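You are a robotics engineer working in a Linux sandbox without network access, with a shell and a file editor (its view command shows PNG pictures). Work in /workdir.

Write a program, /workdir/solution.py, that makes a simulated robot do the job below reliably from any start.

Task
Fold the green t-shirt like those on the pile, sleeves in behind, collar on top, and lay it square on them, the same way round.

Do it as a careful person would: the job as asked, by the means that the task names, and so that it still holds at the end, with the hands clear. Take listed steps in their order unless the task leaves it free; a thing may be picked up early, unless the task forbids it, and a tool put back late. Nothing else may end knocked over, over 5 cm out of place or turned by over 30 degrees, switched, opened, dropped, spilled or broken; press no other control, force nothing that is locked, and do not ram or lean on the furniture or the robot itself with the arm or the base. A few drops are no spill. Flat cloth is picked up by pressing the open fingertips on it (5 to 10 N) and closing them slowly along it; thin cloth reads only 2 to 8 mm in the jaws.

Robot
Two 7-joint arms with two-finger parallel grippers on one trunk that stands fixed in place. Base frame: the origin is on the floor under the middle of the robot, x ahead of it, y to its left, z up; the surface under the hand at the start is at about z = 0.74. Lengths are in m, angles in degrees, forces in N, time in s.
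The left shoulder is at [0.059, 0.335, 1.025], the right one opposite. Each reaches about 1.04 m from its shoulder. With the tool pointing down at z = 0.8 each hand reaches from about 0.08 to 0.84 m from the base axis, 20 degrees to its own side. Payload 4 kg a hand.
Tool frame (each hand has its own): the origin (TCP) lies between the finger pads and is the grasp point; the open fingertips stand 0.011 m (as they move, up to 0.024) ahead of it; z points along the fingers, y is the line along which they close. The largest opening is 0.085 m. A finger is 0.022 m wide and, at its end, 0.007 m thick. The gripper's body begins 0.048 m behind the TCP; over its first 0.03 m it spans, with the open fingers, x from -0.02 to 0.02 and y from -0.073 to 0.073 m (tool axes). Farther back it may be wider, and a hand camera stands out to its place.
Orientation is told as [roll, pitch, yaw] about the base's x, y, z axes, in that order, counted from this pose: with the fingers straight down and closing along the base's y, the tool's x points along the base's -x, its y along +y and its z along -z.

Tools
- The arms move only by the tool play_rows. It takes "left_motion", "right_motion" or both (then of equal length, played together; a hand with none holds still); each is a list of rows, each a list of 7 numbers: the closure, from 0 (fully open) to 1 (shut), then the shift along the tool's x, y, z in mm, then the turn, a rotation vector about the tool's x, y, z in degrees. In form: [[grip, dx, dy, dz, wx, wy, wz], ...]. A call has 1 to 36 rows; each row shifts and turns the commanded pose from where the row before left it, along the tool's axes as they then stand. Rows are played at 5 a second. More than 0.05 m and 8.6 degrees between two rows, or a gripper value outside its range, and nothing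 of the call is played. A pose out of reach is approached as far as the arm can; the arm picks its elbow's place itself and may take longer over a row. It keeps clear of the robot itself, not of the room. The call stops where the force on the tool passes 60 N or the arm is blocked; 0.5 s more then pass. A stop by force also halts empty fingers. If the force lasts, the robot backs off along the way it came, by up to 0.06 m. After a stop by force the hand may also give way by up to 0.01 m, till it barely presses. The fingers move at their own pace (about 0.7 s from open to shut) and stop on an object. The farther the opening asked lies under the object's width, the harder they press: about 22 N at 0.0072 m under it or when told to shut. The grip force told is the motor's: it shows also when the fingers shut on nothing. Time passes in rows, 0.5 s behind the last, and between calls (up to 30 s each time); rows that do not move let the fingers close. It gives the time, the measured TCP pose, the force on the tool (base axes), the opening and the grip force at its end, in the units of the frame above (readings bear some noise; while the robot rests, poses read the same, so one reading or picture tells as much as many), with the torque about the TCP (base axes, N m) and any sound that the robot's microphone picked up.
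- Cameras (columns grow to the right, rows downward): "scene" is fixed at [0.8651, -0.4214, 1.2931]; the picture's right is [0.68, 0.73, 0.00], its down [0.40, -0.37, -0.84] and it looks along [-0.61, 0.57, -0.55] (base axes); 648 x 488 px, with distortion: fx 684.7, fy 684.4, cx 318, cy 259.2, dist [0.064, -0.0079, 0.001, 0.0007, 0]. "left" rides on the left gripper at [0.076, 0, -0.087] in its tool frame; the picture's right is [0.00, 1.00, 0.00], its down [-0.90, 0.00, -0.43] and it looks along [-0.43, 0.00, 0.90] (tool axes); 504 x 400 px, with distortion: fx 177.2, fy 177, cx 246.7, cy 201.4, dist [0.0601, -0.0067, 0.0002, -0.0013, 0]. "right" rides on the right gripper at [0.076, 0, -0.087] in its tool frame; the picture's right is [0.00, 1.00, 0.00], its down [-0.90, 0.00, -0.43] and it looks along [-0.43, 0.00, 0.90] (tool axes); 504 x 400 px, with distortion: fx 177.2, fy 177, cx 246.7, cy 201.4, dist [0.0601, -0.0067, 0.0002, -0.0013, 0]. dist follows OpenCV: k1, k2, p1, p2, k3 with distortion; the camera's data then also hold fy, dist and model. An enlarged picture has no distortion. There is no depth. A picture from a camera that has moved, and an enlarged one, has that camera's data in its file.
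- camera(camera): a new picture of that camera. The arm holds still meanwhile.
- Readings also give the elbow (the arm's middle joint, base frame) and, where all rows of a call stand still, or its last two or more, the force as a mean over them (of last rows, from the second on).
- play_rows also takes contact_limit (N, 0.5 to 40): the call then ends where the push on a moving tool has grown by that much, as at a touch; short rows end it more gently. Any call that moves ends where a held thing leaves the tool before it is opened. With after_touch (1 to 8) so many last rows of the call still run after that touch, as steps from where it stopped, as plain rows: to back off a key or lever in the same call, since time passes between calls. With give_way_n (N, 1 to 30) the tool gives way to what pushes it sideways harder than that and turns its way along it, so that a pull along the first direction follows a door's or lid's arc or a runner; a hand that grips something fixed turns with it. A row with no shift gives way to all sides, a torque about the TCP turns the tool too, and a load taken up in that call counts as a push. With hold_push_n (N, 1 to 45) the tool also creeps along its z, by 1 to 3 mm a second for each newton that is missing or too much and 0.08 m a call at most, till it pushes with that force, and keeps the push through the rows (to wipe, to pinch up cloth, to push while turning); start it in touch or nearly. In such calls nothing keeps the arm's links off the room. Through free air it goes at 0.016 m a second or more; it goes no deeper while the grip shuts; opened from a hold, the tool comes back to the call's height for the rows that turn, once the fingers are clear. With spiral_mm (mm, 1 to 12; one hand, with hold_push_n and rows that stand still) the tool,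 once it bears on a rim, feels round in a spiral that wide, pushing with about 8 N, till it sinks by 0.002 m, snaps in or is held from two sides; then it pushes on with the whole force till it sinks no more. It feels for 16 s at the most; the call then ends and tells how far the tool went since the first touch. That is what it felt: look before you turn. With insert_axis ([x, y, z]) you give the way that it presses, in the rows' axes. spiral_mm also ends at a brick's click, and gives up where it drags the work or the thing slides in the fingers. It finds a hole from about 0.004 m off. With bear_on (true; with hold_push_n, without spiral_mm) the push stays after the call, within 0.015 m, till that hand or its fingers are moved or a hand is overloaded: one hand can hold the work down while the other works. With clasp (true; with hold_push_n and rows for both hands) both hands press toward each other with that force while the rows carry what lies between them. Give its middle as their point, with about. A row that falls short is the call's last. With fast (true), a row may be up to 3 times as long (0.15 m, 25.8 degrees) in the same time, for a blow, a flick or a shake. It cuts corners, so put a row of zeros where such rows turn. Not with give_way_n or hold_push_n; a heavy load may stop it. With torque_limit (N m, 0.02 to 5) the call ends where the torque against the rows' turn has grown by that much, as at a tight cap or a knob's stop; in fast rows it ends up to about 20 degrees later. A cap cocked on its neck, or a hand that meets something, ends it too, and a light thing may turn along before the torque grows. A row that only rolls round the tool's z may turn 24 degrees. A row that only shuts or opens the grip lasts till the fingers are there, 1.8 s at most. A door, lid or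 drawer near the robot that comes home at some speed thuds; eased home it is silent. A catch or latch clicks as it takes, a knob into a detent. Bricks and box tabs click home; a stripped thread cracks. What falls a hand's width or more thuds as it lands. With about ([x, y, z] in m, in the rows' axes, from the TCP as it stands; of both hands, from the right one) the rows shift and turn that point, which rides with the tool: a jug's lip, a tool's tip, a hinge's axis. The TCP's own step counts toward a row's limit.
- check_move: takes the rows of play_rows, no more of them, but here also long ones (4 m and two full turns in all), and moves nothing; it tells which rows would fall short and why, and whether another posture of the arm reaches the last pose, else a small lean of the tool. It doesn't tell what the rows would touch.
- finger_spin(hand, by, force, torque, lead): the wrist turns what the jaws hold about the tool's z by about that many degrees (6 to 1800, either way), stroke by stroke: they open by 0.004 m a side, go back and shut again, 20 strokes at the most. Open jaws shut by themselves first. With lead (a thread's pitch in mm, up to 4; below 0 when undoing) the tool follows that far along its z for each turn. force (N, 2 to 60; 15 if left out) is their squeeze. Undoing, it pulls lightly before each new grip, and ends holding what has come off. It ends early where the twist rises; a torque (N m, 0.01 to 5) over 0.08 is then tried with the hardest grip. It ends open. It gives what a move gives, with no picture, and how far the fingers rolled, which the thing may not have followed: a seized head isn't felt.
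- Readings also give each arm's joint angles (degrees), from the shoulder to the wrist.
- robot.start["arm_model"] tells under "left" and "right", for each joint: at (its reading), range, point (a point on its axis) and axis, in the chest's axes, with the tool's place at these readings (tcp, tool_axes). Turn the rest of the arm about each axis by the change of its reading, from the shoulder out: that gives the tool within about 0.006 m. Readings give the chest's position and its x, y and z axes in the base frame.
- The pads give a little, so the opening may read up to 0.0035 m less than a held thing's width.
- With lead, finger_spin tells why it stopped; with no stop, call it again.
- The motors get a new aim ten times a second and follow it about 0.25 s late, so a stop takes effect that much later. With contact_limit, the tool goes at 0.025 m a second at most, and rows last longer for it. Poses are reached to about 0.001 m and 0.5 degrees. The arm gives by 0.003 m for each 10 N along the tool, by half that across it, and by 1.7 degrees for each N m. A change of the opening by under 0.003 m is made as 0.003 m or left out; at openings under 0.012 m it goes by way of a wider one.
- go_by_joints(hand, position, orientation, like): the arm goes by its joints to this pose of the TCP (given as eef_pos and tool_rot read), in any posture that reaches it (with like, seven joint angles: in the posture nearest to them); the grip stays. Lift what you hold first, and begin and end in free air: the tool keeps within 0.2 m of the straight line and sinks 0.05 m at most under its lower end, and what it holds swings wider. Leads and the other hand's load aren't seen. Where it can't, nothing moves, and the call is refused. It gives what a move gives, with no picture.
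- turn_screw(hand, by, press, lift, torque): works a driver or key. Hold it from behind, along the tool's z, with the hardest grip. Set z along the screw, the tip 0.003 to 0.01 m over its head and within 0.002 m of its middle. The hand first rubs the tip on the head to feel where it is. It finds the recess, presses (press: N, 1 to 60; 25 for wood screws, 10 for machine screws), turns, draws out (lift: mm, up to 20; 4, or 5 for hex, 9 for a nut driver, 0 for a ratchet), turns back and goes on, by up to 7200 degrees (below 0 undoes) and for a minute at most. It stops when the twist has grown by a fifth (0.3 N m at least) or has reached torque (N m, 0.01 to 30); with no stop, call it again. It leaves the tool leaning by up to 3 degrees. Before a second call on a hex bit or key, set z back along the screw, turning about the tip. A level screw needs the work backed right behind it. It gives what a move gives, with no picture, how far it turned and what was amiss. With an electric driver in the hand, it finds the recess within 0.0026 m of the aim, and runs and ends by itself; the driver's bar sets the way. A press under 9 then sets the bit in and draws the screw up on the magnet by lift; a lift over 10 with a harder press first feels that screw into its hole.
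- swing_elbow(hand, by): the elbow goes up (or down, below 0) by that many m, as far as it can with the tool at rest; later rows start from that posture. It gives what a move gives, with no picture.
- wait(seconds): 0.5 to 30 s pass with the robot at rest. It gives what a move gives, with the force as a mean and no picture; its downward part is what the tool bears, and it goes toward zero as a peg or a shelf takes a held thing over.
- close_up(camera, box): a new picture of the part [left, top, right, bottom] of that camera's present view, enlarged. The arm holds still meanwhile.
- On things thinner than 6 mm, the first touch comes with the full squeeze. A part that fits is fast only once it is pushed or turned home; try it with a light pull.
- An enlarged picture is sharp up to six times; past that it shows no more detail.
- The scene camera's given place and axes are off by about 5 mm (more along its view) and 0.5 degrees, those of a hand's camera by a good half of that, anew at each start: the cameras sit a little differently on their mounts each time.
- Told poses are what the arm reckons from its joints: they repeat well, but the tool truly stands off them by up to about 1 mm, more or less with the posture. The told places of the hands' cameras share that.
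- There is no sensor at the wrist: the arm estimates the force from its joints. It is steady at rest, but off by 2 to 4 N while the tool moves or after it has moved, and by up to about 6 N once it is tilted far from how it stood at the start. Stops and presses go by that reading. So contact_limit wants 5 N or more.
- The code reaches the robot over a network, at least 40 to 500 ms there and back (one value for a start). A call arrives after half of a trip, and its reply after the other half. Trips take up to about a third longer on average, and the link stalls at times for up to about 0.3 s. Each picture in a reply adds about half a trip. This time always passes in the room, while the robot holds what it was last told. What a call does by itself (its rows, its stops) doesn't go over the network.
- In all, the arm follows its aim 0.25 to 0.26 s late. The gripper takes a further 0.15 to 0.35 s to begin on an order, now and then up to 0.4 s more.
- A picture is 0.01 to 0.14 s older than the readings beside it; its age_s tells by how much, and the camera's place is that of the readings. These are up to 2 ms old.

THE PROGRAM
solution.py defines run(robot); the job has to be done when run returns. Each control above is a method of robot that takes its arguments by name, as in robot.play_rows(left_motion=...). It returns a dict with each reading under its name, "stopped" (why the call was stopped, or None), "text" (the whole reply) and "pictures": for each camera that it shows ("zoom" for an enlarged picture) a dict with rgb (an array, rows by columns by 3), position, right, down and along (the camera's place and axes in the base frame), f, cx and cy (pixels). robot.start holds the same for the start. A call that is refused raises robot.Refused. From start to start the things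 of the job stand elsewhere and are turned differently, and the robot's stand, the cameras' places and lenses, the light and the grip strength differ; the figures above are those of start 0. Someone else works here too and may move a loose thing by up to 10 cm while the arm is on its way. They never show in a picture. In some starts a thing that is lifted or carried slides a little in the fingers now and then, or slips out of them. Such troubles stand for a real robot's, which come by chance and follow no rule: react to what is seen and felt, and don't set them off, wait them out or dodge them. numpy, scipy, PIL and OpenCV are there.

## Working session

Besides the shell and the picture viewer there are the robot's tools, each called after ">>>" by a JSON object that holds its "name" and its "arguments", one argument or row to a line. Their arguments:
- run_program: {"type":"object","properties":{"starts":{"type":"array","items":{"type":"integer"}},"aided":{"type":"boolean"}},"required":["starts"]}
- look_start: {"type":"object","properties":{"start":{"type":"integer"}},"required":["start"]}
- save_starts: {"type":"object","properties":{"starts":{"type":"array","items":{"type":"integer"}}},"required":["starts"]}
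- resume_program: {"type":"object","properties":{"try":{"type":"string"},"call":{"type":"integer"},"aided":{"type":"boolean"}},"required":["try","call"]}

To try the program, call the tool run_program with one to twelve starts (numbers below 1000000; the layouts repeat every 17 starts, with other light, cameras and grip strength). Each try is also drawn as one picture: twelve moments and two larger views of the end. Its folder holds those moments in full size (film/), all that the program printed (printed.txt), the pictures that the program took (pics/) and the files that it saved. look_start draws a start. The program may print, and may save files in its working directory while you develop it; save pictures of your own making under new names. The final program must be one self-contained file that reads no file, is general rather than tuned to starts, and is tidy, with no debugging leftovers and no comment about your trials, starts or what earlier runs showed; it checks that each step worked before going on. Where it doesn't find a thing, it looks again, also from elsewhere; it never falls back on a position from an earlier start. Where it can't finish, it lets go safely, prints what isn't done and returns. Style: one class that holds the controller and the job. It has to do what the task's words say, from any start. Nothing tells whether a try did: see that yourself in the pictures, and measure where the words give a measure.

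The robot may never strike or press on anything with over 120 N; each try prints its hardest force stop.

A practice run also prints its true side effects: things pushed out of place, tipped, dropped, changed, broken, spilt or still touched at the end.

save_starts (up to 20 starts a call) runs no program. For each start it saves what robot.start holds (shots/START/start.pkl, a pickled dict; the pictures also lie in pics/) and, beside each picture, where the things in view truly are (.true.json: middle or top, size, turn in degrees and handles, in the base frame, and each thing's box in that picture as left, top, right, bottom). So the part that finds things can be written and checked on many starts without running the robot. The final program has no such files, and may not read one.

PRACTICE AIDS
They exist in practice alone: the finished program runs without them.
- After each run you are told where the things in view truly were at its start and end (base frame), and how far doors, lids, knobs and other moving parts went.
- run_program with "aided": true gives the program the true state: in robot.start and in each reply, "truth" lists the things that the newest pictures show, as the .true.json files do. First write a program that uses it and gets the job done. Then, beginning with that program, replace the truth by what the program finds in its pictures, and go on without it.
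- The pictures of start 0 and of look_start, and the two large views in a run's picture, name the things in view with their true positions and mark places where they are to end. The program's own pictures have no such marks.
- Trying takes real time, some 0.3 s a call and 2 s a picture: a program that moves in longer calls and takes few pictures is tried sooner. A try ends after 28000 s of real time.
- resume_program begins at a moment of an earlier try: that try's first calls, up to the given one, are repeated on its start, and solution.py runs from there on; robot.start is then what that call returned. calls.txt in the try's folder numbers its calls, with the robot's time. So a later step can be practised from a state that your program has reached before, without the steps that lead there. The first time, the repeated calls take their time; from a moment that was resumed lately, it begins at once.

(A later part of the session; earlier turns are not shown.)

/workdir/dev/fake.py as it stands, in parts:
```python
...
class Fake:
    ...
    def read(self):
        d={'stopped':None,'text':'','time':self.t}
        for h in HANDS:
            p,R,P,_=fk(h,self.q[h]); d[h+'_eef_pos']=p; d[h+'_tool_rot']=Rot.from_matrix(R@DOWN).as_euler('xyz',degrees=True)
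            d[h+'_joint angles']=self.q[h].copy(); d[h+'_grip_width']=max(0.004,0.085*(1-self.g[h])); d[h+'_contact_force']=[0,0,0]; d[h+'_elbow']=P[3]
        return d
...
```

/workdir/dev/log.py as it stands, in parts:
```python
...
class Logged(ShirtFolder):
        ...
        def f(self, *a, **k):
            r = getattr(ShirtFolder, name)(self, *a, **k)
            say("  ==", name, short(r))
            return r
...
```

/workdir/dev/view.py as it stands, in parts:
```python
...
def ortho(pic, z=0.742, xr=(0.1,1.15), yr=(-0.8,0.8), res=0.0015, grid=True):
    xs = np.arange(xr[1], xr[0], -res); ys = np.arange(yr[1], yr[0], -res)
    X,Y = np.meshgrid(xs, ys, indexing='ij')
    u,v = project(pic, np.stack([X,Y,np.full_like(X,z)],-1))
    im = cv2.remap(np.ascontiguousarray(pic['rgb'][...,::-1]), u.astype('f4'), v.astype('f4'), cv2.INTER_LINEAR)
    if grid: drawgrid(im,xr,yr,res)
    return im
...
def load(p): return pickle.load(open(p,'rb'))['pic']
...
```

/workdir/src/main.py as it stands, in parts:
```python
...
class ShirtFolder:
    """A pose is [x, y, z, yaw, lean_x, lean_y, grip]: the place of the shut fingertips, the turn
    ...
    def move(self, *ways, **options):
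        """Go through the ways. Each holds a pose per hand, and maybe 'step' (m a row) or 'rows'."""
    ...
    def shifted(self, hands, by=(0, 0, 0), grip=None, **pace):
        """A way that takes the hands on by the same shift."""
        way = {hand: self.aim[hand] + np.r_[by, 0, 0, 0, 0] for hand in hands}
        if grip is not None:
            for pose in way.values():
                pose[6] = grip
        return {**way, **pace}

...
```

View /workdir/pics/f.png

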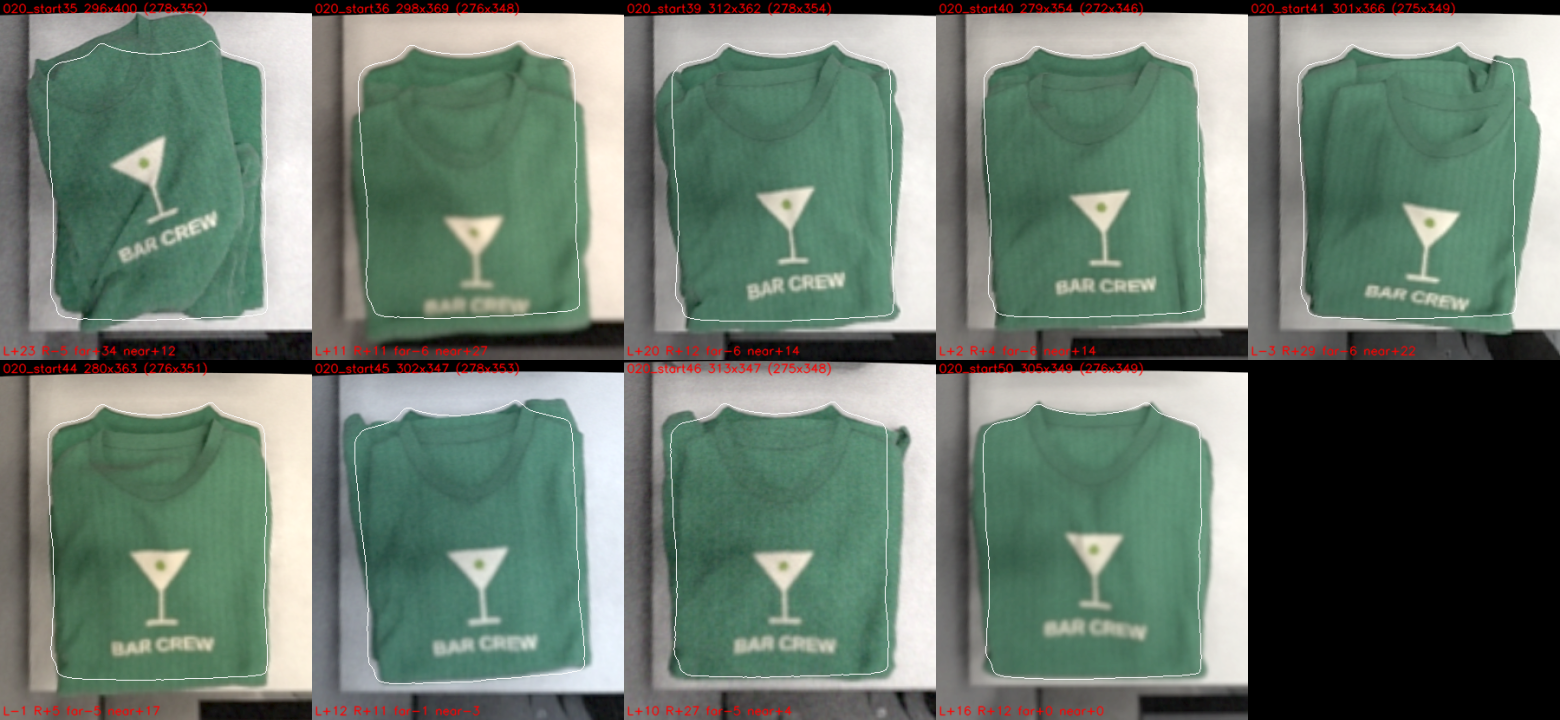

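View /workdir/pics/o.png

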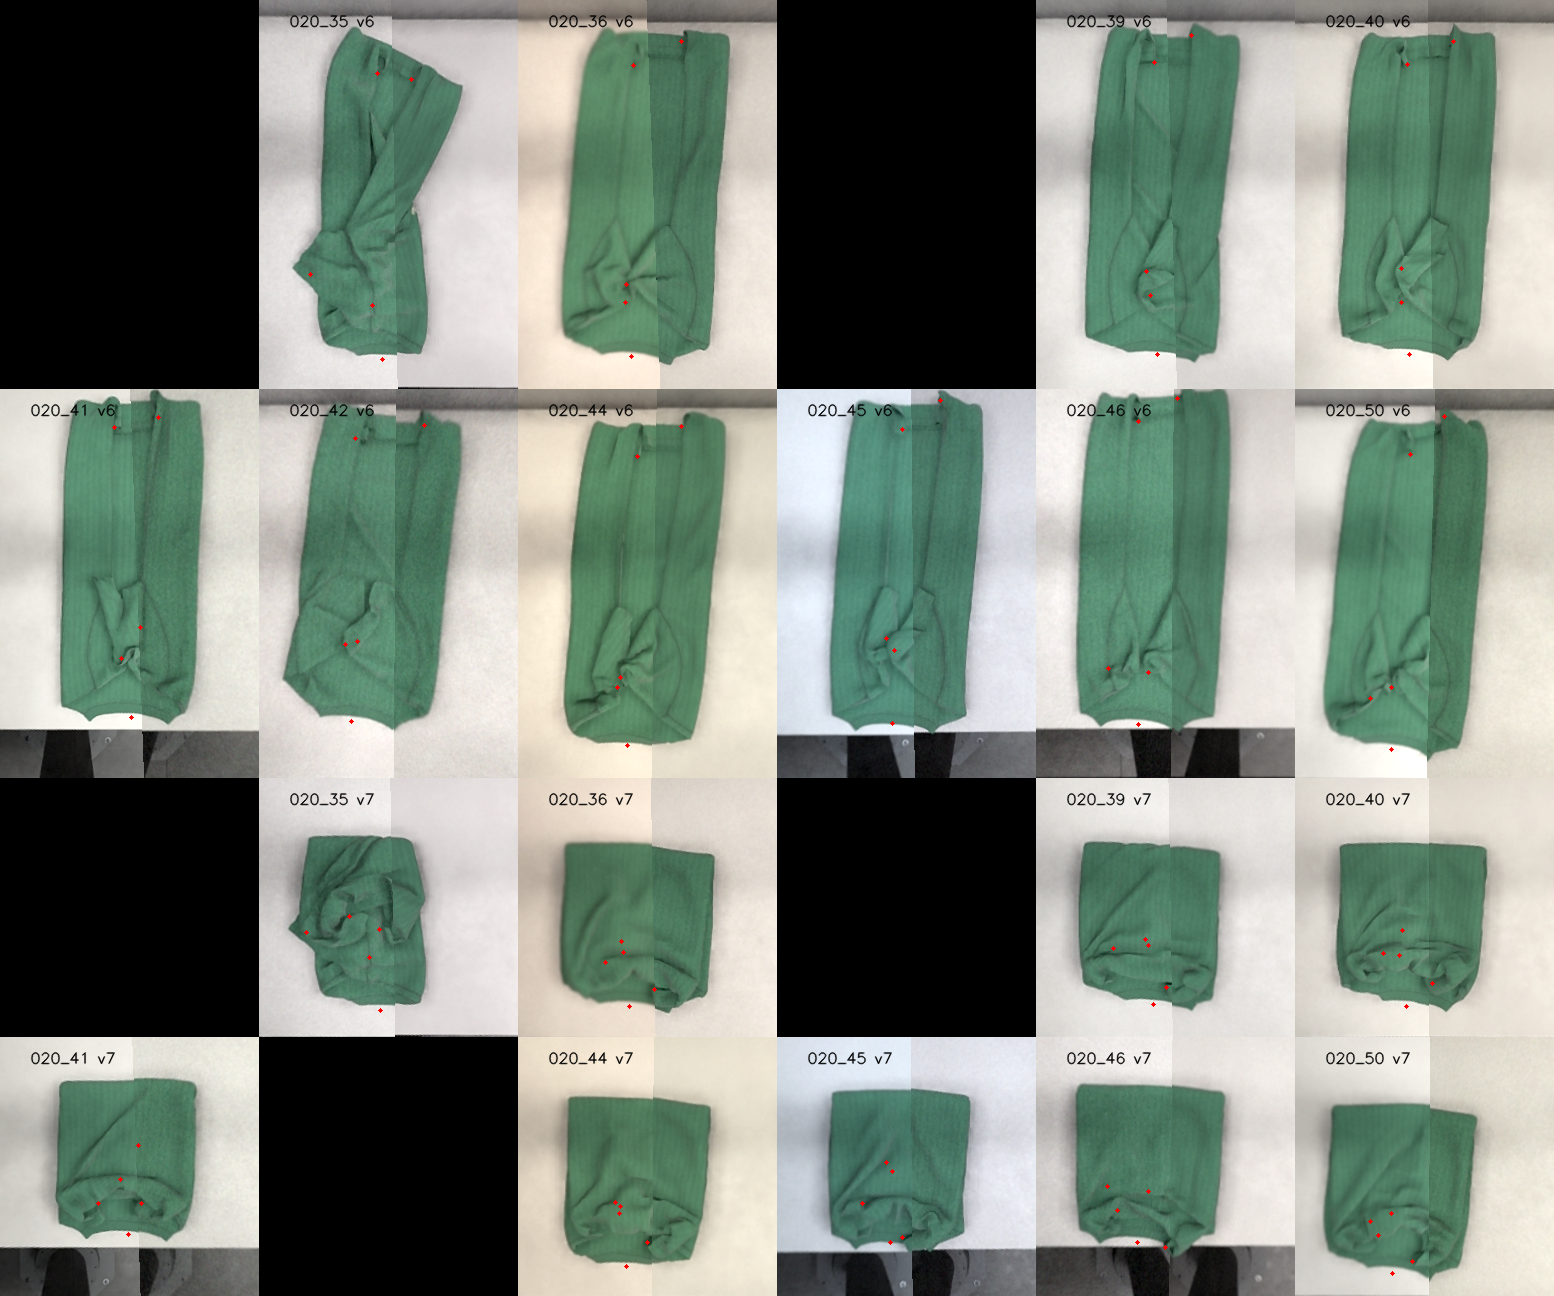

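```bash
cd /workdir && python3 - <<'E'
import pickle,glob,re
import numpy as np
for r in sorted(glob.glob('runs/020_*')):
    try: d=pickle.load(open(r+'/v10_left.pkl','rb'))
    except: continue
    tr=d['truth']; tr=tr['things'] if isinstance(tr,dict) else tr
    if r.endswith('50'):
        for t in tr:
            if 'shirt' in t['name'] or 'pile' in t['name']: print(t)
    print(r)
    for l in open(r+'/log.txt'):
        if '== outline' in l or '== measure_pile' in l or 'view 7' in l or 'view 10' in l or 'view 6' in l: print('  ',l.strip()[:200])
E
```

```text
runs/020_start35
   view 6 own [[0.828, -0.061, 0.752], [0.817, -0.126, 0.756], [0.442, 0.067, 0.744], [0.383, -0.052, 0.77]] neck [0.278, -0.071, 0.742] mid [0.572, -0.05, 0.752] top 0.787
   view 7 own [[0.453, -0.013, 0.773], [0.429, -0.071, 0.767], [0.423, 0.07, 0.741], [0.374, -0.052, 0.769]] neck [0.272, -0.073, 0.742] mid [0.469, -0.031, 0.761] top 0.817
   == outline {'centre': [0.423, 0.38], 'along': [1.0, 0.014], 'length': 0.353, 'width': 0.276}
   == measure_pile {'centre': [0.423, 0.38], 'along': [1.0, 0.014], 'length': 0.353, 'width': 0.276, 'top': 0.776}
   == outline {'centre': [0.449, -0.036], 'along': [0.993, 0.116], 'length': 0.341, 'width': 0.228}
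   view 10 own [[0.496, 0.422, 0.781], [0.458, 0.297, 0.797], [0.547, 0.422, 0.78], [0.511, 0.368, 0.8]] neck [0.609, 0.466, 0.769] mid [0.411, 0.381, 0.798] top 0.836
   == outline {'centre': [0.439, 0.387], 'along': [0.997, 0.077], 'length': 0.388, 'width': 0.264}
runs/020_start36
   view 6 own [[0.845, -0.104, 0.746], [0.89, -0.196, 0.755], [0.422, -0.091, 0.783], [0.388, -0.089, 0.748]] neck [0.285, -0.1, 0.742] mid [0.59, -0.123, 0.748] top 0.784
   view 7 own [[0.366, -0.054, 0.758], [0.314, -0.148, 0.746], [0.406, -0.085, 0.774], [0.384, -0.089, 0.747]] neck [0.281, -0.101, 0.742] mid [0.444, -0.109, 0.754] top 0.801
   == outline {'centre': [0.406, 0.33], 'along': [0.999, 0.036], 'length': 0.351, 'width': 0.272}
   == measure_pile {'centre': [0.406, 0.33], 'along': [0.999, 0.036], 'length': 0.351, 'width': 0.272, 'top': 0.775}
   == outline {'centre': [0.438, -0.114], 'along': [1.0, -0.012], 'length': 0.316, 'width': 0.286}
   view 10 own [[0.528, 0.424, 0.781], [0.565, 0.263, 0.784], [0.395, 0.347, 0.788], [0.426, 0.355, 0.805]] neck [0.519, 0.338, 0.785] mid [0.363, 0.329, 0.792] top 0.825
   == outline {'centre': [0.392, 0.329], 'along': [0.999, 0.041], 'length': 0.367, 'width': 0.294}
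runs/020_start39
   view 6 own [[0.85, -0.059, 0.758], [0.901, -0.13, 0.758], [0.448, -0.044, 0.778], [0.401, -0.052, 0.746]] neck [0.288, -0.065, 0.742] mid [0.592, -0.07, 0.749] top 0.781
   view 7 own [[0.392, 0.015, 0.75], [0.318, -0.087, 0.752], [0.409, -0.047, 0.774], [0.398, -0.052, 0.745]] neck [0.285, -0.063, 0.742] mid [0.45, -0.058, 0.755] top 0.802
   == outline {'centre': [0.42, 0.381], 'along': [1.0, 0.016], 'length': 0.353, 'width': 0.276}
   == measure_pile {'centre': [0.42, 0.381], 'along': [1.0, 0.016], 'length': 0.353, 'width': 0.276, 'top': 0.78}
   == outline {'centre': [0.441, -0.052], 'along': [1.0, 0.017], 'length': 0.317, 'width': 0.266}
   view 10 own [[0.552, 0.504, 0.783], [0.57, 0.29, 0.781], [0.462, 0.36, 0.785], [0.448, 0.398, 0.796]] neck [0.566, 0.39, 0.785] mid [0.391, 0.375, 0.791] top 0.824
   == outline {'centre': [0.412, 0.382], 'along': [0.999, 0.05], 'length': 0.355, 'width': 0.289}
runs/020_start40
   view 6 own [[0.846, -0.004, 0.759], [0.89, -0.092, 0.761], [0.454, 0.008, 0.769], [0.388, 0.008, 0.747]] neck [0.288, -0.007, 0.742] mid [0.593, -0.022, 0.749] top 0.786
   view 7 own [[0.383, 0.039, 0.753], [0.325, -0.056, 0.752], [0.427, 0.002, 0.768], [0.379, 0.009, 0.747]] neck [0.281, -0.005, 0.742] mid [0.448, -0.014, 0.755] top 0.801
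   == outline {'centre': [0.417, 0.426], 'along': [1.0, 0.023], 'length': 0.356, 'width': 0.276}
   == measure_pile {'centre': [0.417, 0.426], 'along': [1.0, 0.023], 'length': 0.356, 'width': 0.276, 'top': 0.767}
   == outline {'centre': [0.442, -0.011], 'along': [0.999, -0.047], 'length': 0.312, 'width': 0.276}
   view 10 own [[0.56, 0.511, 0.781], [0.542, 0.361, 0.799], [0.427, 0.417, 0.784], [0.444, 0.438, 0.806]] neck [0.558, 0.424, 0.782] mid [0.388, 0.422, 0.793] top 0.819
   == outline {'centre': [0.407, 0.424], 'along': [0.999, 0.053], 'length': 0.36, 'width': 0.279}
runs/020_start41
   view 6 own [[0.895, -0.093, 0.76], [0.915, -0.178, 0.779], [0.451, -0.108, 0.778], [0.511, -0.143, 0.751]] neck [0.339, -0.126, 0.742] mid [0.643, -0.128, 0.749] top 0.784
   view 7 own [[0.399, -0.068, 0.753], [0.399, -0.15, 0.747], [0.446, -0.11, 0.765], [0.511, -0.144, 0.752]] neck [0.34, -0.125, 0.742] mid [0.498, -0.122, 0.755] top 0.805
   == outline {'centre': [0.518, 0.328], 'along': [1.0, 0.012], 'length': 0.354, 'width': 0.276}
   == measure_pile {'centre': [0.518, 0.328], 'along': [1.0, 0.012], 'length': 0.354, 'width': 0.276, 'top': 0.772}
   == outline {'centre': [0.492, -0.12], 'along': [0.999, -0.037], 'length': 0.306, 'width': 0.262}
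   view 10 own [[0.67, 0.396, 0.781], [0.684, 0.213, 0.792], [0.538, 0.3, 0.789], [0.507, 0.306, 0.793]] neck [0.634, 0.272, 0.787] mid [0.49, 0.312, 0.791] top 0.817
   == outline {'centre': [0.511, 0.315], 'along': [0.999, -0.048], 'length': 0.359, 'width': 0.286}
runs/020_start44
   view 6 own [[0.841, 0.076, 0.755], [0.898, -0.008, 0.75], [0.415, 0.109, 0.775], [0.395, 0.115, 0.761]] neck [0.284, 0.096, 0.742] mid [0.591, 0.07, 0.749] top 0.786
   view 7 own [[0.401, 0.117, 0.761], [0.324, 0.056, 0.761], [0.394, 0.108, 0.766], [0.381, 0.11, 0.754]] neck [0.279, 0.097, 0.742] mid [0.451, 0.082, 0.755] top 0.799
   == outline {'centre': [0.421, 0.525], 'along': [1.0, 0.015], 'length': 0.352, 'width': 0.276}
   == measure_pile {'centre': [0.421, 0.525], 'along': [1.0, 0.015], 'length': 0.352, 'width': 0.276, 'top': 0.775}
   == outline {'centre': [0.446, 0.08], 'along': [0.998, -0.068], 'length': 0.321, 'width': 0.265}
   view 10 own [[0.507, 0.569, 0.794], [0.529, 0.455, 0.795], [0.461, 0.532, 0.805], [0.46, 0.562, 0.801]] neck [0.562, 0.525, 0.781] mid [0.389, 0.524, 0.795] top 0.827
   == outline {'centre': [0.411, 0.522], 'along': [1.0, 0.012], 'length': 0.361, 'width': 0.275}
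runs/020_start45
   view 6 own [[0.893, -0.032, 0.747], [0.948, -0.104, 0.755], [0.491, -0.002, 0.775], [0.467, -0.016, 0.759]] neck [0.327, -0.012, 0.742] mid [0.633, -0.036, 0.749] top 0.78
   view 7 own [[0.4, 0.04, 0.751], [0.334, -0.037, 0.747], [0.478, -0.006, 0.77], [0.462, -0.017, 0.759]] neck [0.324, -0.013, 0.742] mid [0.479, -0.023, 0.756] top 0.802
   == outline {'centre': [0.525, 0.417], 'along': [0.998, 0.064], 'length': 0.352, 'width': 0.275}
   == measure_pile {'centre': [0.525, 0.417], 'along': [0.998, 0.064], 'length': 0.352, 'width': 0.275, 'top': 0.779}
   == outline {'centre': [0.467, -0.026], 'along': [1.0, -0.021], 'length': 0.309, 'width': 0.26}
   view 10 own [[0.692, 0.572, 0.773], [0.704, 0.353, 0.78], [0.527, 0.428, 0.784], [0.535, 0.428, 0.797]] neck [0.67, 0.427, 0.786] mid [0.506, 0.416, 0.791] top 0.818
   == outline {'centre': [0.526, 0.415], 'along': [0.995, 0.099], 'length': 0.344, 'width': 0.287}
runs/020_start46
   view 6 own [[0.908, 0.115, 0.759], [0.952, 0.04, 0.755], [0.424, 0.095, 0.755], [0.433, 0.173, 0.746]] neck [0.324, 0.115, 0.742] mid [0.632, 0.091, 0.748] top 0.78
   view 7 own [[0.386, 0.153, 0.748], [0.316, 0.061, 0.767], [0.422, 0.095, 0.751], [0.433, 0.173, 0.745]] neck [0.325, 0.115, 0.742] mid [0.479, 0.098, 0.754] top 0.793
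   == outline {'centre': [0.525, 0.529], 'along': [1.0, 0.014], 'length': 0.352, 'width': 0.274}
   == measure_pile {'centre': [0.525, 0.529], 'along': [1.0, 0.014], 'length': 0.352, 'width': 0.274, 'top': 0.774}
   == outline {'centre': [0.469, 0.096], 'along': [1.0, -0.022], 'length': 0.319, 'width': 0.274}
   view 10 own [[0.687, 0.643, 0.773], [0.675, 0.364, 0.764], [0.562, 0.507, 0.794], [0.551, 0.58, 0.797]] neck [0.66, 0.525, 0.786] mid [0.498, 0.521, 0.789] top 0.819
   == outline {'centre': [0.521, 0.526], 'along': [1.0, 0.01], 'length': 0.345, 'width': 0.297}
{'name': 'green t-shirt', 'centre': [0.399, 0.535, 0.792], 'corners': [[0.249, 0.665, 0.801], [0.242, 0.391, 0.791], [0.541, 0.386, 0.786], [0.558, 0.673, 0.806]], 'top_z': 0.822, 'own_corners': [[0.553, 0.623, 0.796], [0.547, 0.443, 0.787], [0.45, 0.526, 0.788], [0.484, 0.584, 0.797]], 'lies_open': 0.29, 'neck': [0.581, 0.53, 0.781]}
{'name': 'folded green t-shirt', 'centre': [0.415, 0.533, 0.769], 'size': [0.286, 0.372, 0.02], 'yaw': -89.0, 'tilt': 0, 'foot_top_z': [0.76, 0.779]}
{'name': 'folded green t-shirt', 'centre': [0.432, 0.538, 0.749], 'size': [0.286, 0.372, 0.02], 'yaw': -92.0, 'tilt': 0, 'foot_top_z': [0.736, 0.762]}
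runs/020_start50
   view 6 own [[0.845, 0.09, 0.764], [0.917, 0.025, 0.761], [0.395, 0.127, 0.764], [0.375, 0.167, 0.746]] neck [0.276, 0.127, 0.742] mid [0.58, 0.101, 0.748] top 0.782
   view 7 own [[0.338, 0.151, 0.755], [0.288, 0.085, 0.761], [0.381, 0.126, 0.754], [0.365, 0.167, 0.745]] neck [0.265, 0.125, 0.742] mid [0.436, 0.117, 0.754] top 0.806
   == outline {'centre': [0.417, 0.536], 'along': [1.0, 0.008], 'length': 0.353, 'width': 0.276}
   == measure_pile {'centre': [0.417, 0.536], 'along': [1.0, 0.008], 'length': 0.353, 'width': 0.276, 'top': 0.773}
   == outline {'centre': [0.434, 0.114], 'along': [0.998, -0.057], 'length': 0.323, 'width': 0.274}
   view 10 own [[0.553, 0.623, 0.796], [0.547, 0.443, 0.787], [0.45, 0.526, 0.788], [0.484, 0.584, 0.797]] neck [0.581, 0.53, 0.781] mid [0.399, 0.535, 0.792] top 0.822
   == outline {'centre': [0.418, 0.536], 'along': [1.0, 0.015], 'length': 0.349, 'width': 0.296}
```

```bash
cd /workdir && python3 - <<'E'
import sys; sys.path.insert(0,'dev')
from view import *
ims=[]
for r in ('020_start50','020_start45','020_start40'):
    d=pickle.load(open(f'runs/{r}/v9_left.pkl','rb')); tr=d['truth']; tr=tr['things'] if isinstance(tr,dict) else tr
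    P=[t for t in tr if t['name']=='folded green t-shirt']; c=P[0]['centre']; res=0.0009
    print(P)
    xr=(c[0]-0.23,c[0]+0.25); yr=(c[1]-0.2,c[1]+0.2)
    im=ortho(d['pic'],0.777,xr,yr,res,False); im=np.clip((im/np.percentile(im,95))**0.7*240,0,255).astype('u1')
    for t,col in zip(P,((0,0,255),(255,0,0))):
        a=np.radians(t['yaw']); u=np.array([np.cos(a),np.sin(a)]); v=np.array([-u[1],u[0]])
        q=[np.array(t['centre'][:2])+i*u*t['size'][0]/2+j*v*t['size'][1]/2 for i,j in((1,1),(1,-1),(-1,-1),(-1,1))]
        cv2.polylines(im,[np.array([((yr[1]-p[1])/res,(xr[1]-p[0])/res) for p in q]).astype('i4')],True,col,1)
    ims.append(im[:530,:440])
cv2.imwrite('pics/t.png',np.hstack(ims))
E
```

```text
[{'name': 'folded green t-shirt', 'centre': [0.415, 0.533, 0.769], 'size': [0.286, 0.372, 0.02], 'yaw': -89.0, 'tilt': 0, 'foot_top_z': [0.76, 0.779]}, {'name': 'folded green t-shirt', 'centre': [0.432, 0.538, 0.749], 'size': [0.286, 0.372, 0.02], 'yaw': -92.0, 'tilt': 0, 'foot_top_z': [0.736, 0.762]}]
[{'name': 'folded green t-shirt', 'centre': [0.523, 0.424, 0.769], 'size': [0.286, 0.372, 0.02], 'yaw': -86.0, 'tilt': 0, 'foot_top_z': [0.76, 0.779]}, {'name': 'folded green t-shirt', 'centre': [0.538, 0.433, 0.749], 'size': [0.286, 0.372, 0.02], 'yaw': -89.0, 'tilt': 0, 'foot_top_z': [0.736, 0.762]}]
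[{'name': 'folded green t-shirt', 'centre': [0.423, 0.426, 0.769], 'size': [0.286, 0.372, 0.02], 'yaw': -89.0, 'tilt': 0, 'foot_top_z': [0.76, 0.779]}, {'name': 'folded green t-shirt', 'centre': [0.441, 0.431, 0.749], 'size': [0.286, 0.372, 0.02], 'yaw': -91.0, 'tilt': 0, 'foot_top_z': [0.736, 0.762]}]
```

View /workdir/pics/t.png

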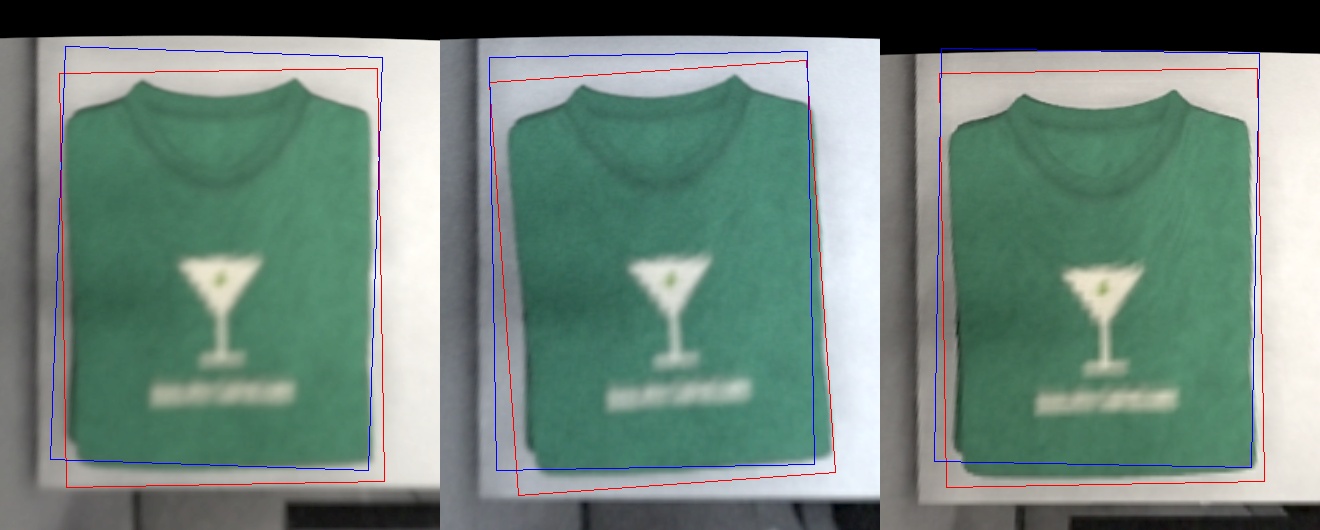

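```bash
cd /workdir && for s in 36 50 41 45; do echo == $s; awk '/== measure_pile/{f=1} f' runs/020_start$s/log.txt | grep -v "^picture_over" | head -27 | tail -22 | cut -c1-120; done
```

```text
== 36
pinch t=210.7 real=1093  
     L [ 0.573 -0.031  0.758] [89 -8  0] F [0.8, 1.6, 0.0] w0.0605 [31 64 -6 50  1 73 57]
     R [ 0.57  -0.2    0.757] [-93  -6  38] F [-1.8, 2.7, 1.5] w0.0601 [-19  58 -20  84 -25  54 111]
pinch t=213.9 real=1135  
     L [ 0.54  -0.032  0.749] [89 -8  0] F [-1.1, -0.6, 7.3] w0.0137 [32 60 -6 59  1 67 55]
     R [ 0.54  -0.194  0.753] [-93  -6  38] F [-0.5, 1.1, 10.5] w0.0115 [-21  57 -22  91 -26  49 113]
stack t=217.4 real=1182  
     L [ 0.352 -0.027  1.098] [90  0  0] F [1.0, -0.7, -2.0] w0.0115 [45 21 -8 67  3 93 38]
     R [ 0.35  -0.197  1.101] [-91   0  38] F [-0.6, 3.1, -0.4] w0.0108 [-43   0 -29 105 -37  87 110]
stack t=223.2 real=1248  
     L [0.605 0.421 1.106] [92  4  0] F [-0.1, -2.3, -0.2] w0.0115 [ -6  31   8  49  -5  96 101]
     R [0.611 0.252 1.105] [-84   9  39] F [-0.6, 0.7, -0.5] w0.0104 [ 31  52 -26  28  -1  70  55]
stack t=228.7 real=1315  
     L [0.274 0.411 0.797] [92 -5 -2] F [5.6, -1.3, 7.3] w0.0122 [-14  20   9 139  -6  27 116]
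     R [0.281 0.242 0.801] [-88   0  39] F [2.8, 2.4, 8.0] w0.0112 [ 37  47 -32 110 -10  -4  48]
let_go t=231.3 real=1340  
     L [0.233 0.409 0.872] [92 -5 -2] F [0.9, 1.6, -0.4] w0.0353 [-14   2  10 138   0  45 112]
     R [0.236 0.238 0.87 ] [-88  -2  38] F [-0.9, 1.2, 0.3] w0.0353 [ 41  36 -31 110 -14   5  43]
stack t=234.1 real=1343  
     L [0.407 0.33  1.   ] [92  0  0] F [0.3, 0.8, -0.9] w0.0353 [ -1   7  -1 103   0  70  88]
     R [ 0.451 -0.1    1.001] [-88   0   0] F [0.4, -2.1, -0.3] w0.0353 [ 20  22 -15  84   6  75  57]
     L [0.36  0.33  1.146] [180   0   0] F [-0.1, 1.8, 0.2] w0.0000 [ 1 -2  1 85  0 96  0]
== 50
pinch t=209.8 real=1102  
     L [0.578 0.191 0.758] [87 -8  1] F [-1.8, 0.6, 1.3] w0.0602 [  8  53 -12  76   9  60  73]
     R [0.567 0.021 0.756] [-96  -5  38] F [-1.1, -3.0, 0.5] w0.0608 [  3  59 -22  83 -32  40  95]
pinch t=213.5 real=1142  
     L [0.547 0.192 0.75 ] [87 -8  0] F [-0.1, 0.5, 4.5] w0.0077 [  8  51 -12  83   9  55  71]
     R [0.537 0.026 0.755] [-96  -4  39] F [-0.9, -3.7, 3.1] w0.0090 [  2  58 -25  90 -33  34  97]
stack t=216.9 real=1188  
     L [0.357 0.203 1.111] [87  0  0] F [-1.1, -1.2, -0.7] w0.0070 [  6   2 -17  88   1  90  70]
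     R [0.348 0.035 1.111] [-93   2  38] F [-0.6, -3.5, -0.3] w0.0090 [  2   3 -30 100 -34  59  69]
stack t=223.1 real=1256  
     L [0.621 0.623 1.111] [91 20  0] F [-0.6, -1.0, -1.9] w0.0070 [-34  32  -1  49 -10  82 122]
     R [0.624 0.452 1.114] [-69  46  44] F [0.5, -5.1, -0.1] w0.0083 [59 58  2 29 23 32 39]
stack t=228.7 real=1318  
     L [0.279 0.62  0.794] [90  1  0] F [3.8, -1.2, 5.8] w0.0077 [-53  28   1 121  -2  31 146]
     R [0.282 0.451 0.799] [-90   0  38] F [2.1, -3.0, 5.8] w0.0080 [ 61  60 -17  66  -1  19  26]
let_go t=231.1 real=1345  
     L [0.242 0.62  0.872] [90 -1  0] F [0.0, 0.0, -0.4] w0.0355 [-54  16   4 118  -1  45 148]
     R [0.241 0.448 0.867] [-89  -1  38] F [-1.7, -4.1, 0.1] w0.0352 [ 65  53 -15  68  -2  25  22]
stack t=235.4 real=1348  
     L [0.416 0.536 1.   ] [90  0  0] F [-1.2, -0.8, 0.0] w0.0355 [-33  16  -3  92   1  72 119]
     R [ 0.448 -0.099  0.999] [-90   0   0] F [0.4, -0.3, 2.5] w0.0352 [ 22  21 -12  85   4  74  56]
     L [0.372 0.535 1.147] [180   0   0] F [-0.7, 1.7, -0.1] w0.0000 [-26   8   9  75  -1  97  35]
== 41
pinch t=199.0 real=1015  
     L [ 0.624 -0.041  0.757] [88 -7 -1] F [-2.0, -1.6, -1.0] w0.0605 [29 72 -8 30  3 84 60]
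     R [ 0.618 -0.209  0.757] [-95  -5  38] F [2.5, 0.5, 0.0] w0.0600 [-18  62 -19  73 -24  60 107]
pinch t=202.2 real=1059  
     L [ 0.593 -0.038  0.749] [88 -8  0] F [-1.1, -1.2, 3.0] w0.0079 [30 68 -8 41  3 78 57]
     R [ 0.589 -0.2    0.753] [-94  -5  39] F [2.5, 2.3, 8.6] w0.0103 [-19  60 -20  80 -25  55 110]
stack t=205.6 real=1106  
     L [ 0.405 -0.032  1.093] [88  0  0] F [-1.9, -2.3, -0.4] w0.0077 [ 41  27 -10  59   5  95  43]
     R [ 0.397 -0.199  1.089] [-92   1  38] F [3.9, 0.3, -3.3] w0.0101 [-38   7 -29 101 -34  81 106]
stack t=212.1 real=1179  
     L [0.714 0.415 1.093] [91 11  0] F [-1.8, -3.9, -0.2] w0.0077 [-9 45 -3 26  1 98 97]
     R [0.719 0.244 1.095] [-79  25  40] F [1.8, 1.4, -2.0] w0.0091 [ 30  54 -20  30  -1  54  66]
stack t=217.5 real=1258  
     L [0.391 0.411 0.794] [91  1  0] F [2.3, -2.7, 6.3] w0.0084 [-17  26  -4 125   3  28 100]
     R [0.398 0.243 0.799] [-89   2  38] F [8.3, 2.3, 8.9] w0.0101 [ 29  52 -32  96 -12   8  60]
let_go t=220.8 real=1294  
     L [0.351 0.411 0.87 ] [91 -1  0] F [-2.0, 0.0, 0.3] w0.0353 [-21  13  -6 124   2  44 103]
     R [0.349 0.24  0.863] [-90  -2  38] F [4.0, 2.0, -1.0] w0.0348 [ 31  43 -31  98 -16  16  55]
stack t=224.1 real=1296  
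     L [0.518 0.328 0.999] [91  0  0] F [-2.6, -0.6, -0.8] w0.0353 [-4 22 -7 84  3 75 86]
     R [ 0.45  -0.099  1.002] [-90   0   0] F [2.2, 0.7, -1.4] w0.0348 [ 22  22 -12  84   4  75  56]
     L [0.472 0.329 1.147] [180   0   0] F [-0.4, -2.9, 0.0] w0.0000 [ 5 14  8 68 -2 99  2]
== 45
pinch t=203.3 real=1010  
     L [0.606 0.057 0.756] [89 -8  0] F [-1.1, -0.3, -0.2] w0.0601 [ 21  62 -10  54   6  71  63]
     R [ 0.602 -0.113  0.757] [-94  -6  39] F [-3.8, 0.3, -0.1] w0.0605 [-10  61 -20  78 -28  52 103]
pinch t=206.8 real=1060  
     L [0.576 0.056 0.75 ] [89 -8  0] F [1.3, -1.1, 5.3] w0.0086 [ 21  59 -10  63   6  66  61]
     R [ 0.572 -0.104  0.754] [-94  -6  39] F [-3.0, 1.1, 8.1] w0.0086 [-10  59 -22  85 -28  47 105]
stack t=210.9 real=1103  
     L [0.385 0.061 1.106] [89  0  0] F [-0.8, -0.9, -0.5] w0.0083 [ 30  16 -14  73   4  92  48]
     R [ 0.384 -0.109  1.105] [-91   1  37] F [-1.9, 2.6, 0.3] w0.0079 [-25   4 -30 101 -37  76  94]
stack t=217.6 real=1170  
     L [0.719 0.517 1.112] [94 18  2] F [-0.8, -1.2, -0.2] w0.0079 [-19  42  -3  31  -2  89 103]
     R [0.732 0.345 1.112] [-67  40  46] F [-3.2, 1.7, -1.4] w0.0076 [ 40  56 -13  31   8  32  67]
stack t=223.1 real=1237  
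     L [0.385 0.493 0.8  ] [94  1  0] F [2.7, -2.9, 4.0] w0.0083 [-29  27  -2 120   2  32 112]
     R [0.398 0.325 0.798] [-86  -2  38] F [0.4, 0.9, 3.9] w0.0076 [ 38  57 -28  79  -9  18  54]
let_go t=226.2 real=1264  
     L [0.35  0.492 0.877] [93  0  0] F [0.0, -0.1, 0.0] w0.0353 [-32  16  -4 119   2  46 114]
     R [0.361 0.321 0.878] [-87  -3  38] F [-2.0, 0.1, 0.2] w0.0349 [ 40  48 -27  82 -10  24  48]
stack t=229.0 real=1266  
     L [0.525 0.416 1.   ] [93  0  0] F [-1.1, 0.0, 0.3] w0.0353 [-15  24  -8  80   3  76  94]
     R [ 0.451 -0.099  1.003] [-86   0   0] F [-1.3, 1.1, 0.6] w0.0349 [ 21  22 -14  84   5  75  59]
     L [0.48  0.417 1.146] [180   0   0] F [0.0, -0.6, -0.4] w0.0000 [-6 16  8 65 -2 99 14]
```

```bash
cd /workdir && cat > dev/table.py <<'E'
"""table.py RUN..: numbers per start from the true state"""
import sys,pickle,glob,re,ast
import numpy as np
def T(r,tag,name='green t-shirt'):
    try: d=pickle.load(open(f'{r}/{tag}_left.pkl','rb'))
    except Exception: return None
    tr=d['truth'] or []; tr=tr['things'] if isinstance(tr,dict) else tr
    return next((t for t in tr if t['name']==name),None)
for r in [r for a in sys.argv[1:] for r in sorted(glob.glob(f'/workdir/runs/{a}*'))]:
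    tags=sorted(int(re.search(r'v(\d+)_',f).group(1)) for f in glob.glob(r+'/v*_left.pkl'))
    log=open(r+'/log.txt').read()
    if 'Traceback' in log or not tags: print(r[-11:],'failed',log.strip().split('\n')[-1][:90]); continue
    n=tags[-1]; f=T(r,f'v{n}'); p=T(r,f'v{n}','folded green t-shirt'); k=T(r,f'v{n-3}')
    if not f or not p: continue
    outl=[ast.literal_eval(l.split('outline')[1].strip()) for l in log.split('\n') if '== outline' in l]
    a=np.radians(p['yaw']+90); R=np.array([[np.cos(a),np.sin(a)],[-np.sin(a),np.cos(a)]]); loc=lambda q:(R@(np.array(q[:2])-p['centre'][:2])*1000).round().astype(int)
    L=log.split('\n'); i=max(j for j,l in enumerate(L) if l.startswith('pinch')); w=[re.search(r'w(0\.\d+)',L[i+j]).group(1)[3:] for j in (1,2)]
    print(r[-11:],'pk %.3fx%.3f'%(outl[-2]['length'],outl[-2]['width']),'hemgap %3d'%(1000*(k['own_corners'][0][1]-k['own_corners'][1][1])),'w',*w,
      '| neck',loc(f['neck']),'hem',loc(f['own_corners'][0]),loc(f['own_corners'][1]),'corn',*[loc(c) for c in f['corners']],'top',f['top_z'],'| %.3fx%.3f'%(outl[-1]['length'],outl[-1]['width']))
E
python3 dev/table.py 018 019 020 | sed 's/  */ /g;s/\[ /[/g'
```

```text
018_start12 pk 0.328x0.266 hemgap 74 w 079 072 | neck [194 38] hem [94 70] [115 -71] corn [-159 142] [-141 -132] [176 -117] [191 113] top 0.836 | 0.375x0.284
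018_start16 pk 0.326x0.314 hemgap 68 w 161 080 | neck [183 -9] hem [87 90] [120 -80] corn [-164 150] [-160 -150] [153 -151] [137 126] top 0.828 | 0.362x0.314
/018_start3 pk 0.323x0.298 hemgap 29 w 082 055 | neck [165 5] hem [115 53] [145 -99] corn [-162 144] [-160 -141] [136 -152] [155 125] top 0.824 | 0.354x0.292
/018_start5 pk 0.337x0.282 hemgap 57 w 075 075 | neck [194 0] hem [106 87] [111 -99] corn [-166 132] [-160 -138] [169 -130] [146 124] top 0.827 | 0.372x0.283
/018_start7 pk 0.312x0.306 hemgap 119 w 085 061 | neck [160 -4] hem [169 96] [150 -130] corn [-150 130] [-127 -127] [158 -179] [165 126] top 0.841 | 0.342x0.296
019_start17 pk 0.315x0.280 hemgap 180 w 056 068 | neck [169 2] hem [109 167] [132 -85] corn [-157 139] [-149 -148] [156 -124] [118 164] top 0.829 | 0.349x0.298
019_start19 pk 0.318x0.287 hemgap 135 w 064 088 | neck [171 4] hem [119 149] [112 -63] corn [-156 135] [-159 -150] [148 -132] [113 167] top 0.832 | 0.354x0.291
019_start21 pk 0.310x0.292 hemgap 98 w 099 079 | neck [151 -4] hem [99 89] [158 -92] corn [-158 133] [-143 -139] [178 -116] [110 142] top 0.833 | 0.344x0.287
019_start24 failed RuntimeError: the left hand holds no cloth
019_start29 pk 0.321x0.293 hemgap 141 w 048 083 | neck [180 -43] hem [139 103] [119 -161] corn [-173 -138] [117 -171] [171 101] [-142 143] top 0.83 | 0.363x0.302
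019_start31 pk 0.324x0.284 hemgap 173 w 052 168 | neck [155 -61] hem [145 134] [132 -149] corn [-133 150] [-167 -136] [132 -149] [145 134] top 0.828 | 0.341x0.298
019_start33 pk 0.326x0.286 hemgap 88 w 102 067 | neck [172 4] hem [108 79] [134 -76] corn [-176 141] [-163 -133] [159 -127] [138 133] top 0.829 | 0.371x0.286
020_start34 failed RuntimeError: the left hand holds no cloth
020_start35 pk 0.341x0.228 hemgap 57 w 073 067 | neck [188 87] hem [74 45] [34 -80] corn [-175 97] [-167 -105] [212 -58] [158 155] top 0.836 | 0.388x0.264
020_start36 pk 0.316x0.286 hemgap 94 w 137 115 | neck [111 4] hem [123 90] [155 -72] corn [-190 141] [-192 -142] [150 -127] [125 129] top 0.825 | 0.367x0.294
020_start37 failed RuntimeError: the right hand holds no cloth
020_start39 pk 0.317x0.266 hemgap 102 w 109 093 | neck [143 12] hem [131 126] [145 -89] corn [-179 126] [-167 -137] [134 -145] [141 145] top 0.824 | 0.355x0.289
020_start40 pk 0.312x0.276 hemgap 95 w 084 081 | neck [135 -4] hem [138 83] [118 -67] corn [-183 132] [-182 -138] [128 -120] [122 135] top 0.819 | 0.360x0.279
020_start41 pk 0.306x0.262 hemgap 81 w 079 103 | neck [110 -56] hem [148 67] [159 -116] corn [-161 128] [-193 -128] [150 -159] [134 136] top 0.817 | 0.359x0.286
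020_start42 failed RuntimeError: stopped in row 3 (left hand): the force on the tool passed its limit at 65 N
020_start44 pk 0.321x0.265 hemgap 61 w 076 083 | neck [139 -3] hem [85 42] [105 -73] corn [-189 131] [-184 -132] [129 -117] [116 116] top 0.827 | 0.361x0.275
020_start45 pk 0.309x0.260 hemgap 77 w 086 086 | neck [147 -7] hem [179 136] [176 -83] corn [-167 123] [-165 -141] [171 -138] [175 148] top 0.818 | 0.344x0.287
020_start46 pk 0.319x0.274 hemgap 92 w 076 072 | neck [136 -4] hem [165 113] [148 -166] corn [-179 -133] [148 -177] [161 142] [-170 136] top 0.819 | 0.345x0.297
020_start50 pk 0.323x0.274 hemgap 65 w 077 090 | neck [166 -6] hem [140 88] [130 -92] corn [-164 135] [-175 -139] [123 -149] [145 137] top 0.822 | 0.349x0.296
```

```bash
cd /workdir && cat > dev/hang.py <<'E'
import sys,glob,cv2,numpy as np
rows=[]
for r in sys.argv[1:]:
    fs=sorted(glob.glob(f'/workdir/runs/{r}/pics/*_scene.png'))[-3:]
    ims=[cv2.imread(f) for f in fs]; ims=[np.clip((i/np.percentile(i,97))**0.7*240,0,255).astype('u1') for i in ims]
    rows.append(np.vstack([cv2.resize(i,(390,294),interpolation=cv2.INTER_AREA) for i in ims])); cv2.putText(rows[-1],r,(3,14),0,.5,(0,0,255),1)
cv2.imwrite('/workdir/pics/t.png',np.hstack(rows))
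E
python3 dev/hang.py 020_start41 020_start50 020_start36 019_start31
```

```text
(no output)
```

View /workdir/pics/t.png

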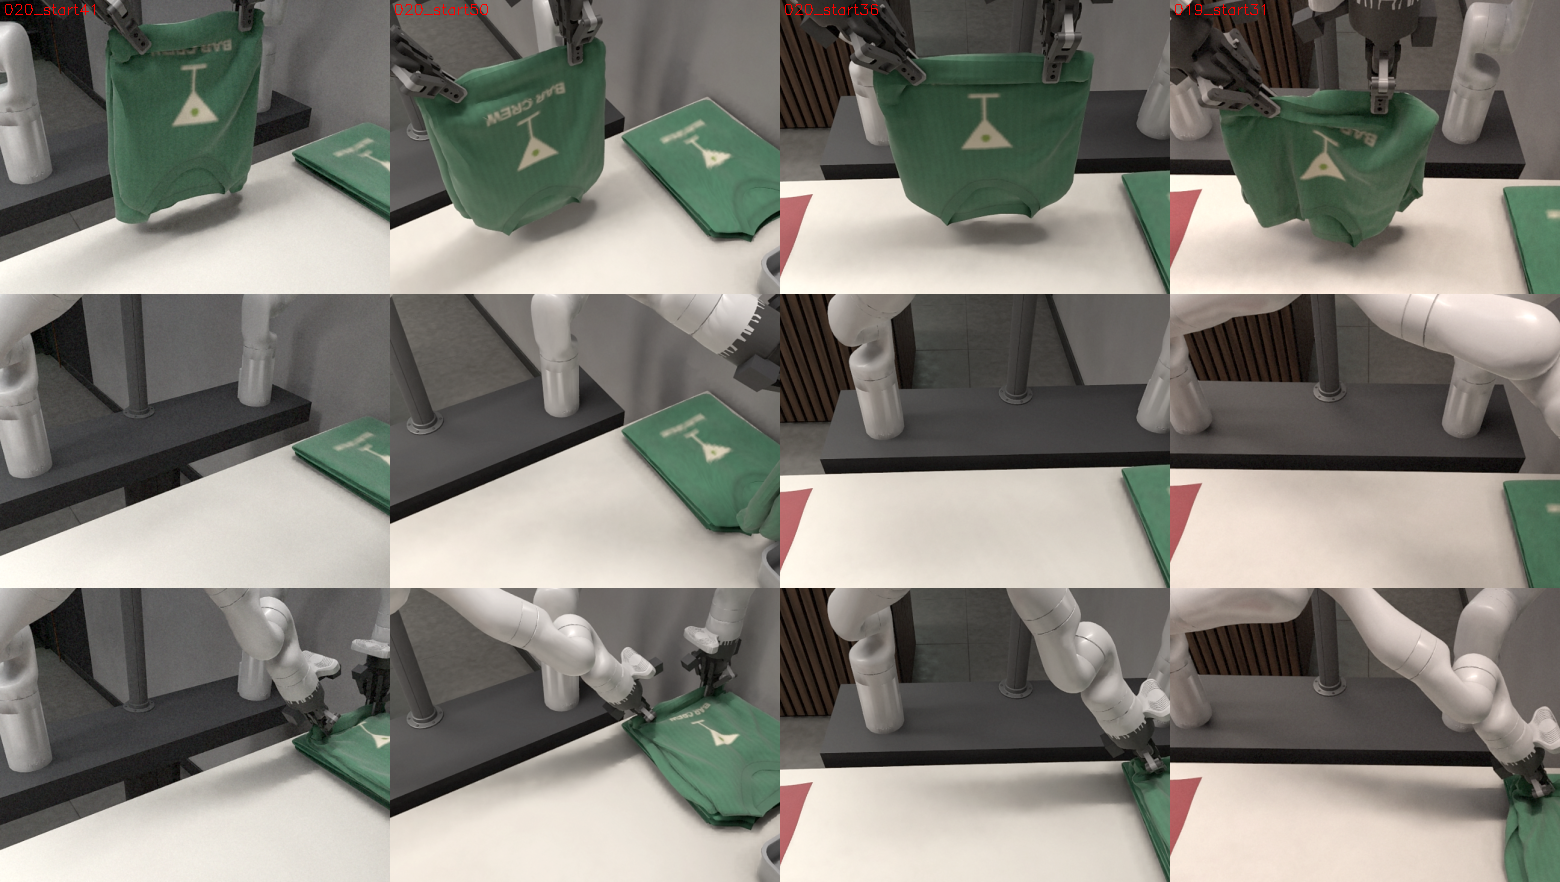

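```bash
cd /workdir && ls runs/020_start50 runs/015* | head -60 | tr '\n' ' '; ls runs | tr '\n' ' '; ls src dev; grep -h "^P = " src/*.py
```

```text
runs/015_start12: calls.txt film film.png log.txt pics printed.txt solution.py v1_left.pkl v1_right.pkl v2_left.pkl v3_left.pkl v3_right.pkl v4_left.pkl v4_right.pkl  runs/015_start16: calls.txt film film.png log.txt pics printed.txt solution.py v1_left.pkl v1_right.pkl v2_left.pkl v3_left.pkl v3_right.pkl  runs/015_start2: calls.txt film film.png log.txt pics printed.txt solution.py v10_left.pkl v1_left.pkl v1_right.pkl v2_left.pkl v3_left.pkl v3_right.pkl v4_left.pkl v4_right.pkl v5_left.pkl v5_right.pkl v6_left.pkl v6_right.pkl v7_left.pkl v7_right.pkl v8_left.pkl v9_left.pkl  runs/015_start7: calls.txt film film.png log.txt 002_start0 003_start0 004_start0 005_start0 006_start0 007_start0 008_start0 009_start0 010_start12 010_start14 010_start2 010_start7 011_start0 012_start1 012_start12 012_start14 012_start16 012_start2 012_start5 012_start7 012_start9 013_start12 013_start16 013_start2 013_start7 014_start12 014_start16 014_start2 014_start7 015_start12 015_start16 015_start2 015_start7 016_start2 017_start2 018_start12 018_start16 018_start2 018_start3 018_start5 018_start7 019_start17 019_start19 019_start21 019_start24 019_start26 019_start29 019_start31 019_start33 020_start34 020_start35 020_start36 020_start37 020_start39 020_start40 020_start41 020_start42 020_start44 020_start45 020_start46 020_start50 dev:
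base.py
dry.py
e1.py
e10.py
e11.py
e2.py
e3.py
e4.py
e5.py
e6.py
e7.py
e8.py
e9.py
fake.py
final.py
hang.py
kdry.py
kin.py
log.py
mont.py
multi.py
one.py
pinches.py
prof.py
res_stack.py
skew.py
smooth.py
stages.py
table.py
tops.py
view.py
zoom.py
zoom2.py

src:
main.py
main_014.py
main_018.py
main_019.py
P = dict(fl0=35, fl1=10, nl0=20, nl1=30, back=0.28, wl=0.3, fs=60, ns=35, el=0.3, hl=50, dip=0.01, pitch=8, arch=0.55, gap=0.17, roll=38, depth=0.042, over=0.04, end=0.005)
P = dict(fl0=35, fl1=10, nl0=20, nl1=30, back=0.28, wl=0.3, fs=60, ns=35, el=0.3)
P = dict(fl0=35, fl1=10, nl0=20, nl1=30, back=0.28, wl=0.3, fs=60, ns=35, el=0.3, hl=45, arch=0.5, gap=0.135, roll=38, depth=0.042, over=0.04, end=0.002)
P = dict(fl0=35, fl1=10, nl0=20, nl1=30, back=0.28, wl=0.3, fs=60, ns=35, el=0.3, hl=50, dip=0.01, pitch=8, arch=0.5, gap=0.135, roll=38, depth=0.042, over=0.04, end=0.002)
```

```bash
cd /workdir && cat > dev/e12.py <<'E'


def run(robot):
    k = ShirtFolder(robot)
    def snap(tag):
        for c in ("left", "scene"):
            r = robot.camera(camera=c)
        t = [t for t in (r["truth"]["things"] if isinstance(r["truth"], dict) else r["truth"]) if t["name"] == "green t-shirt"]
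        print(tag, t[0]["own_corners"][2] if t else None, t[0]["top_z"] if t else None, k.state["left_contact_force"])
    snap("released")
    k.move(k.shifted(["left"], grip=0.0))
    snap("open")
    k.move(k.shifted(["left"], (0, 0, 0.06), grip=0.0))
    snap("up")
E
cat src/main.py dev/e12.py > solution.py
```

```text
(no output)
```

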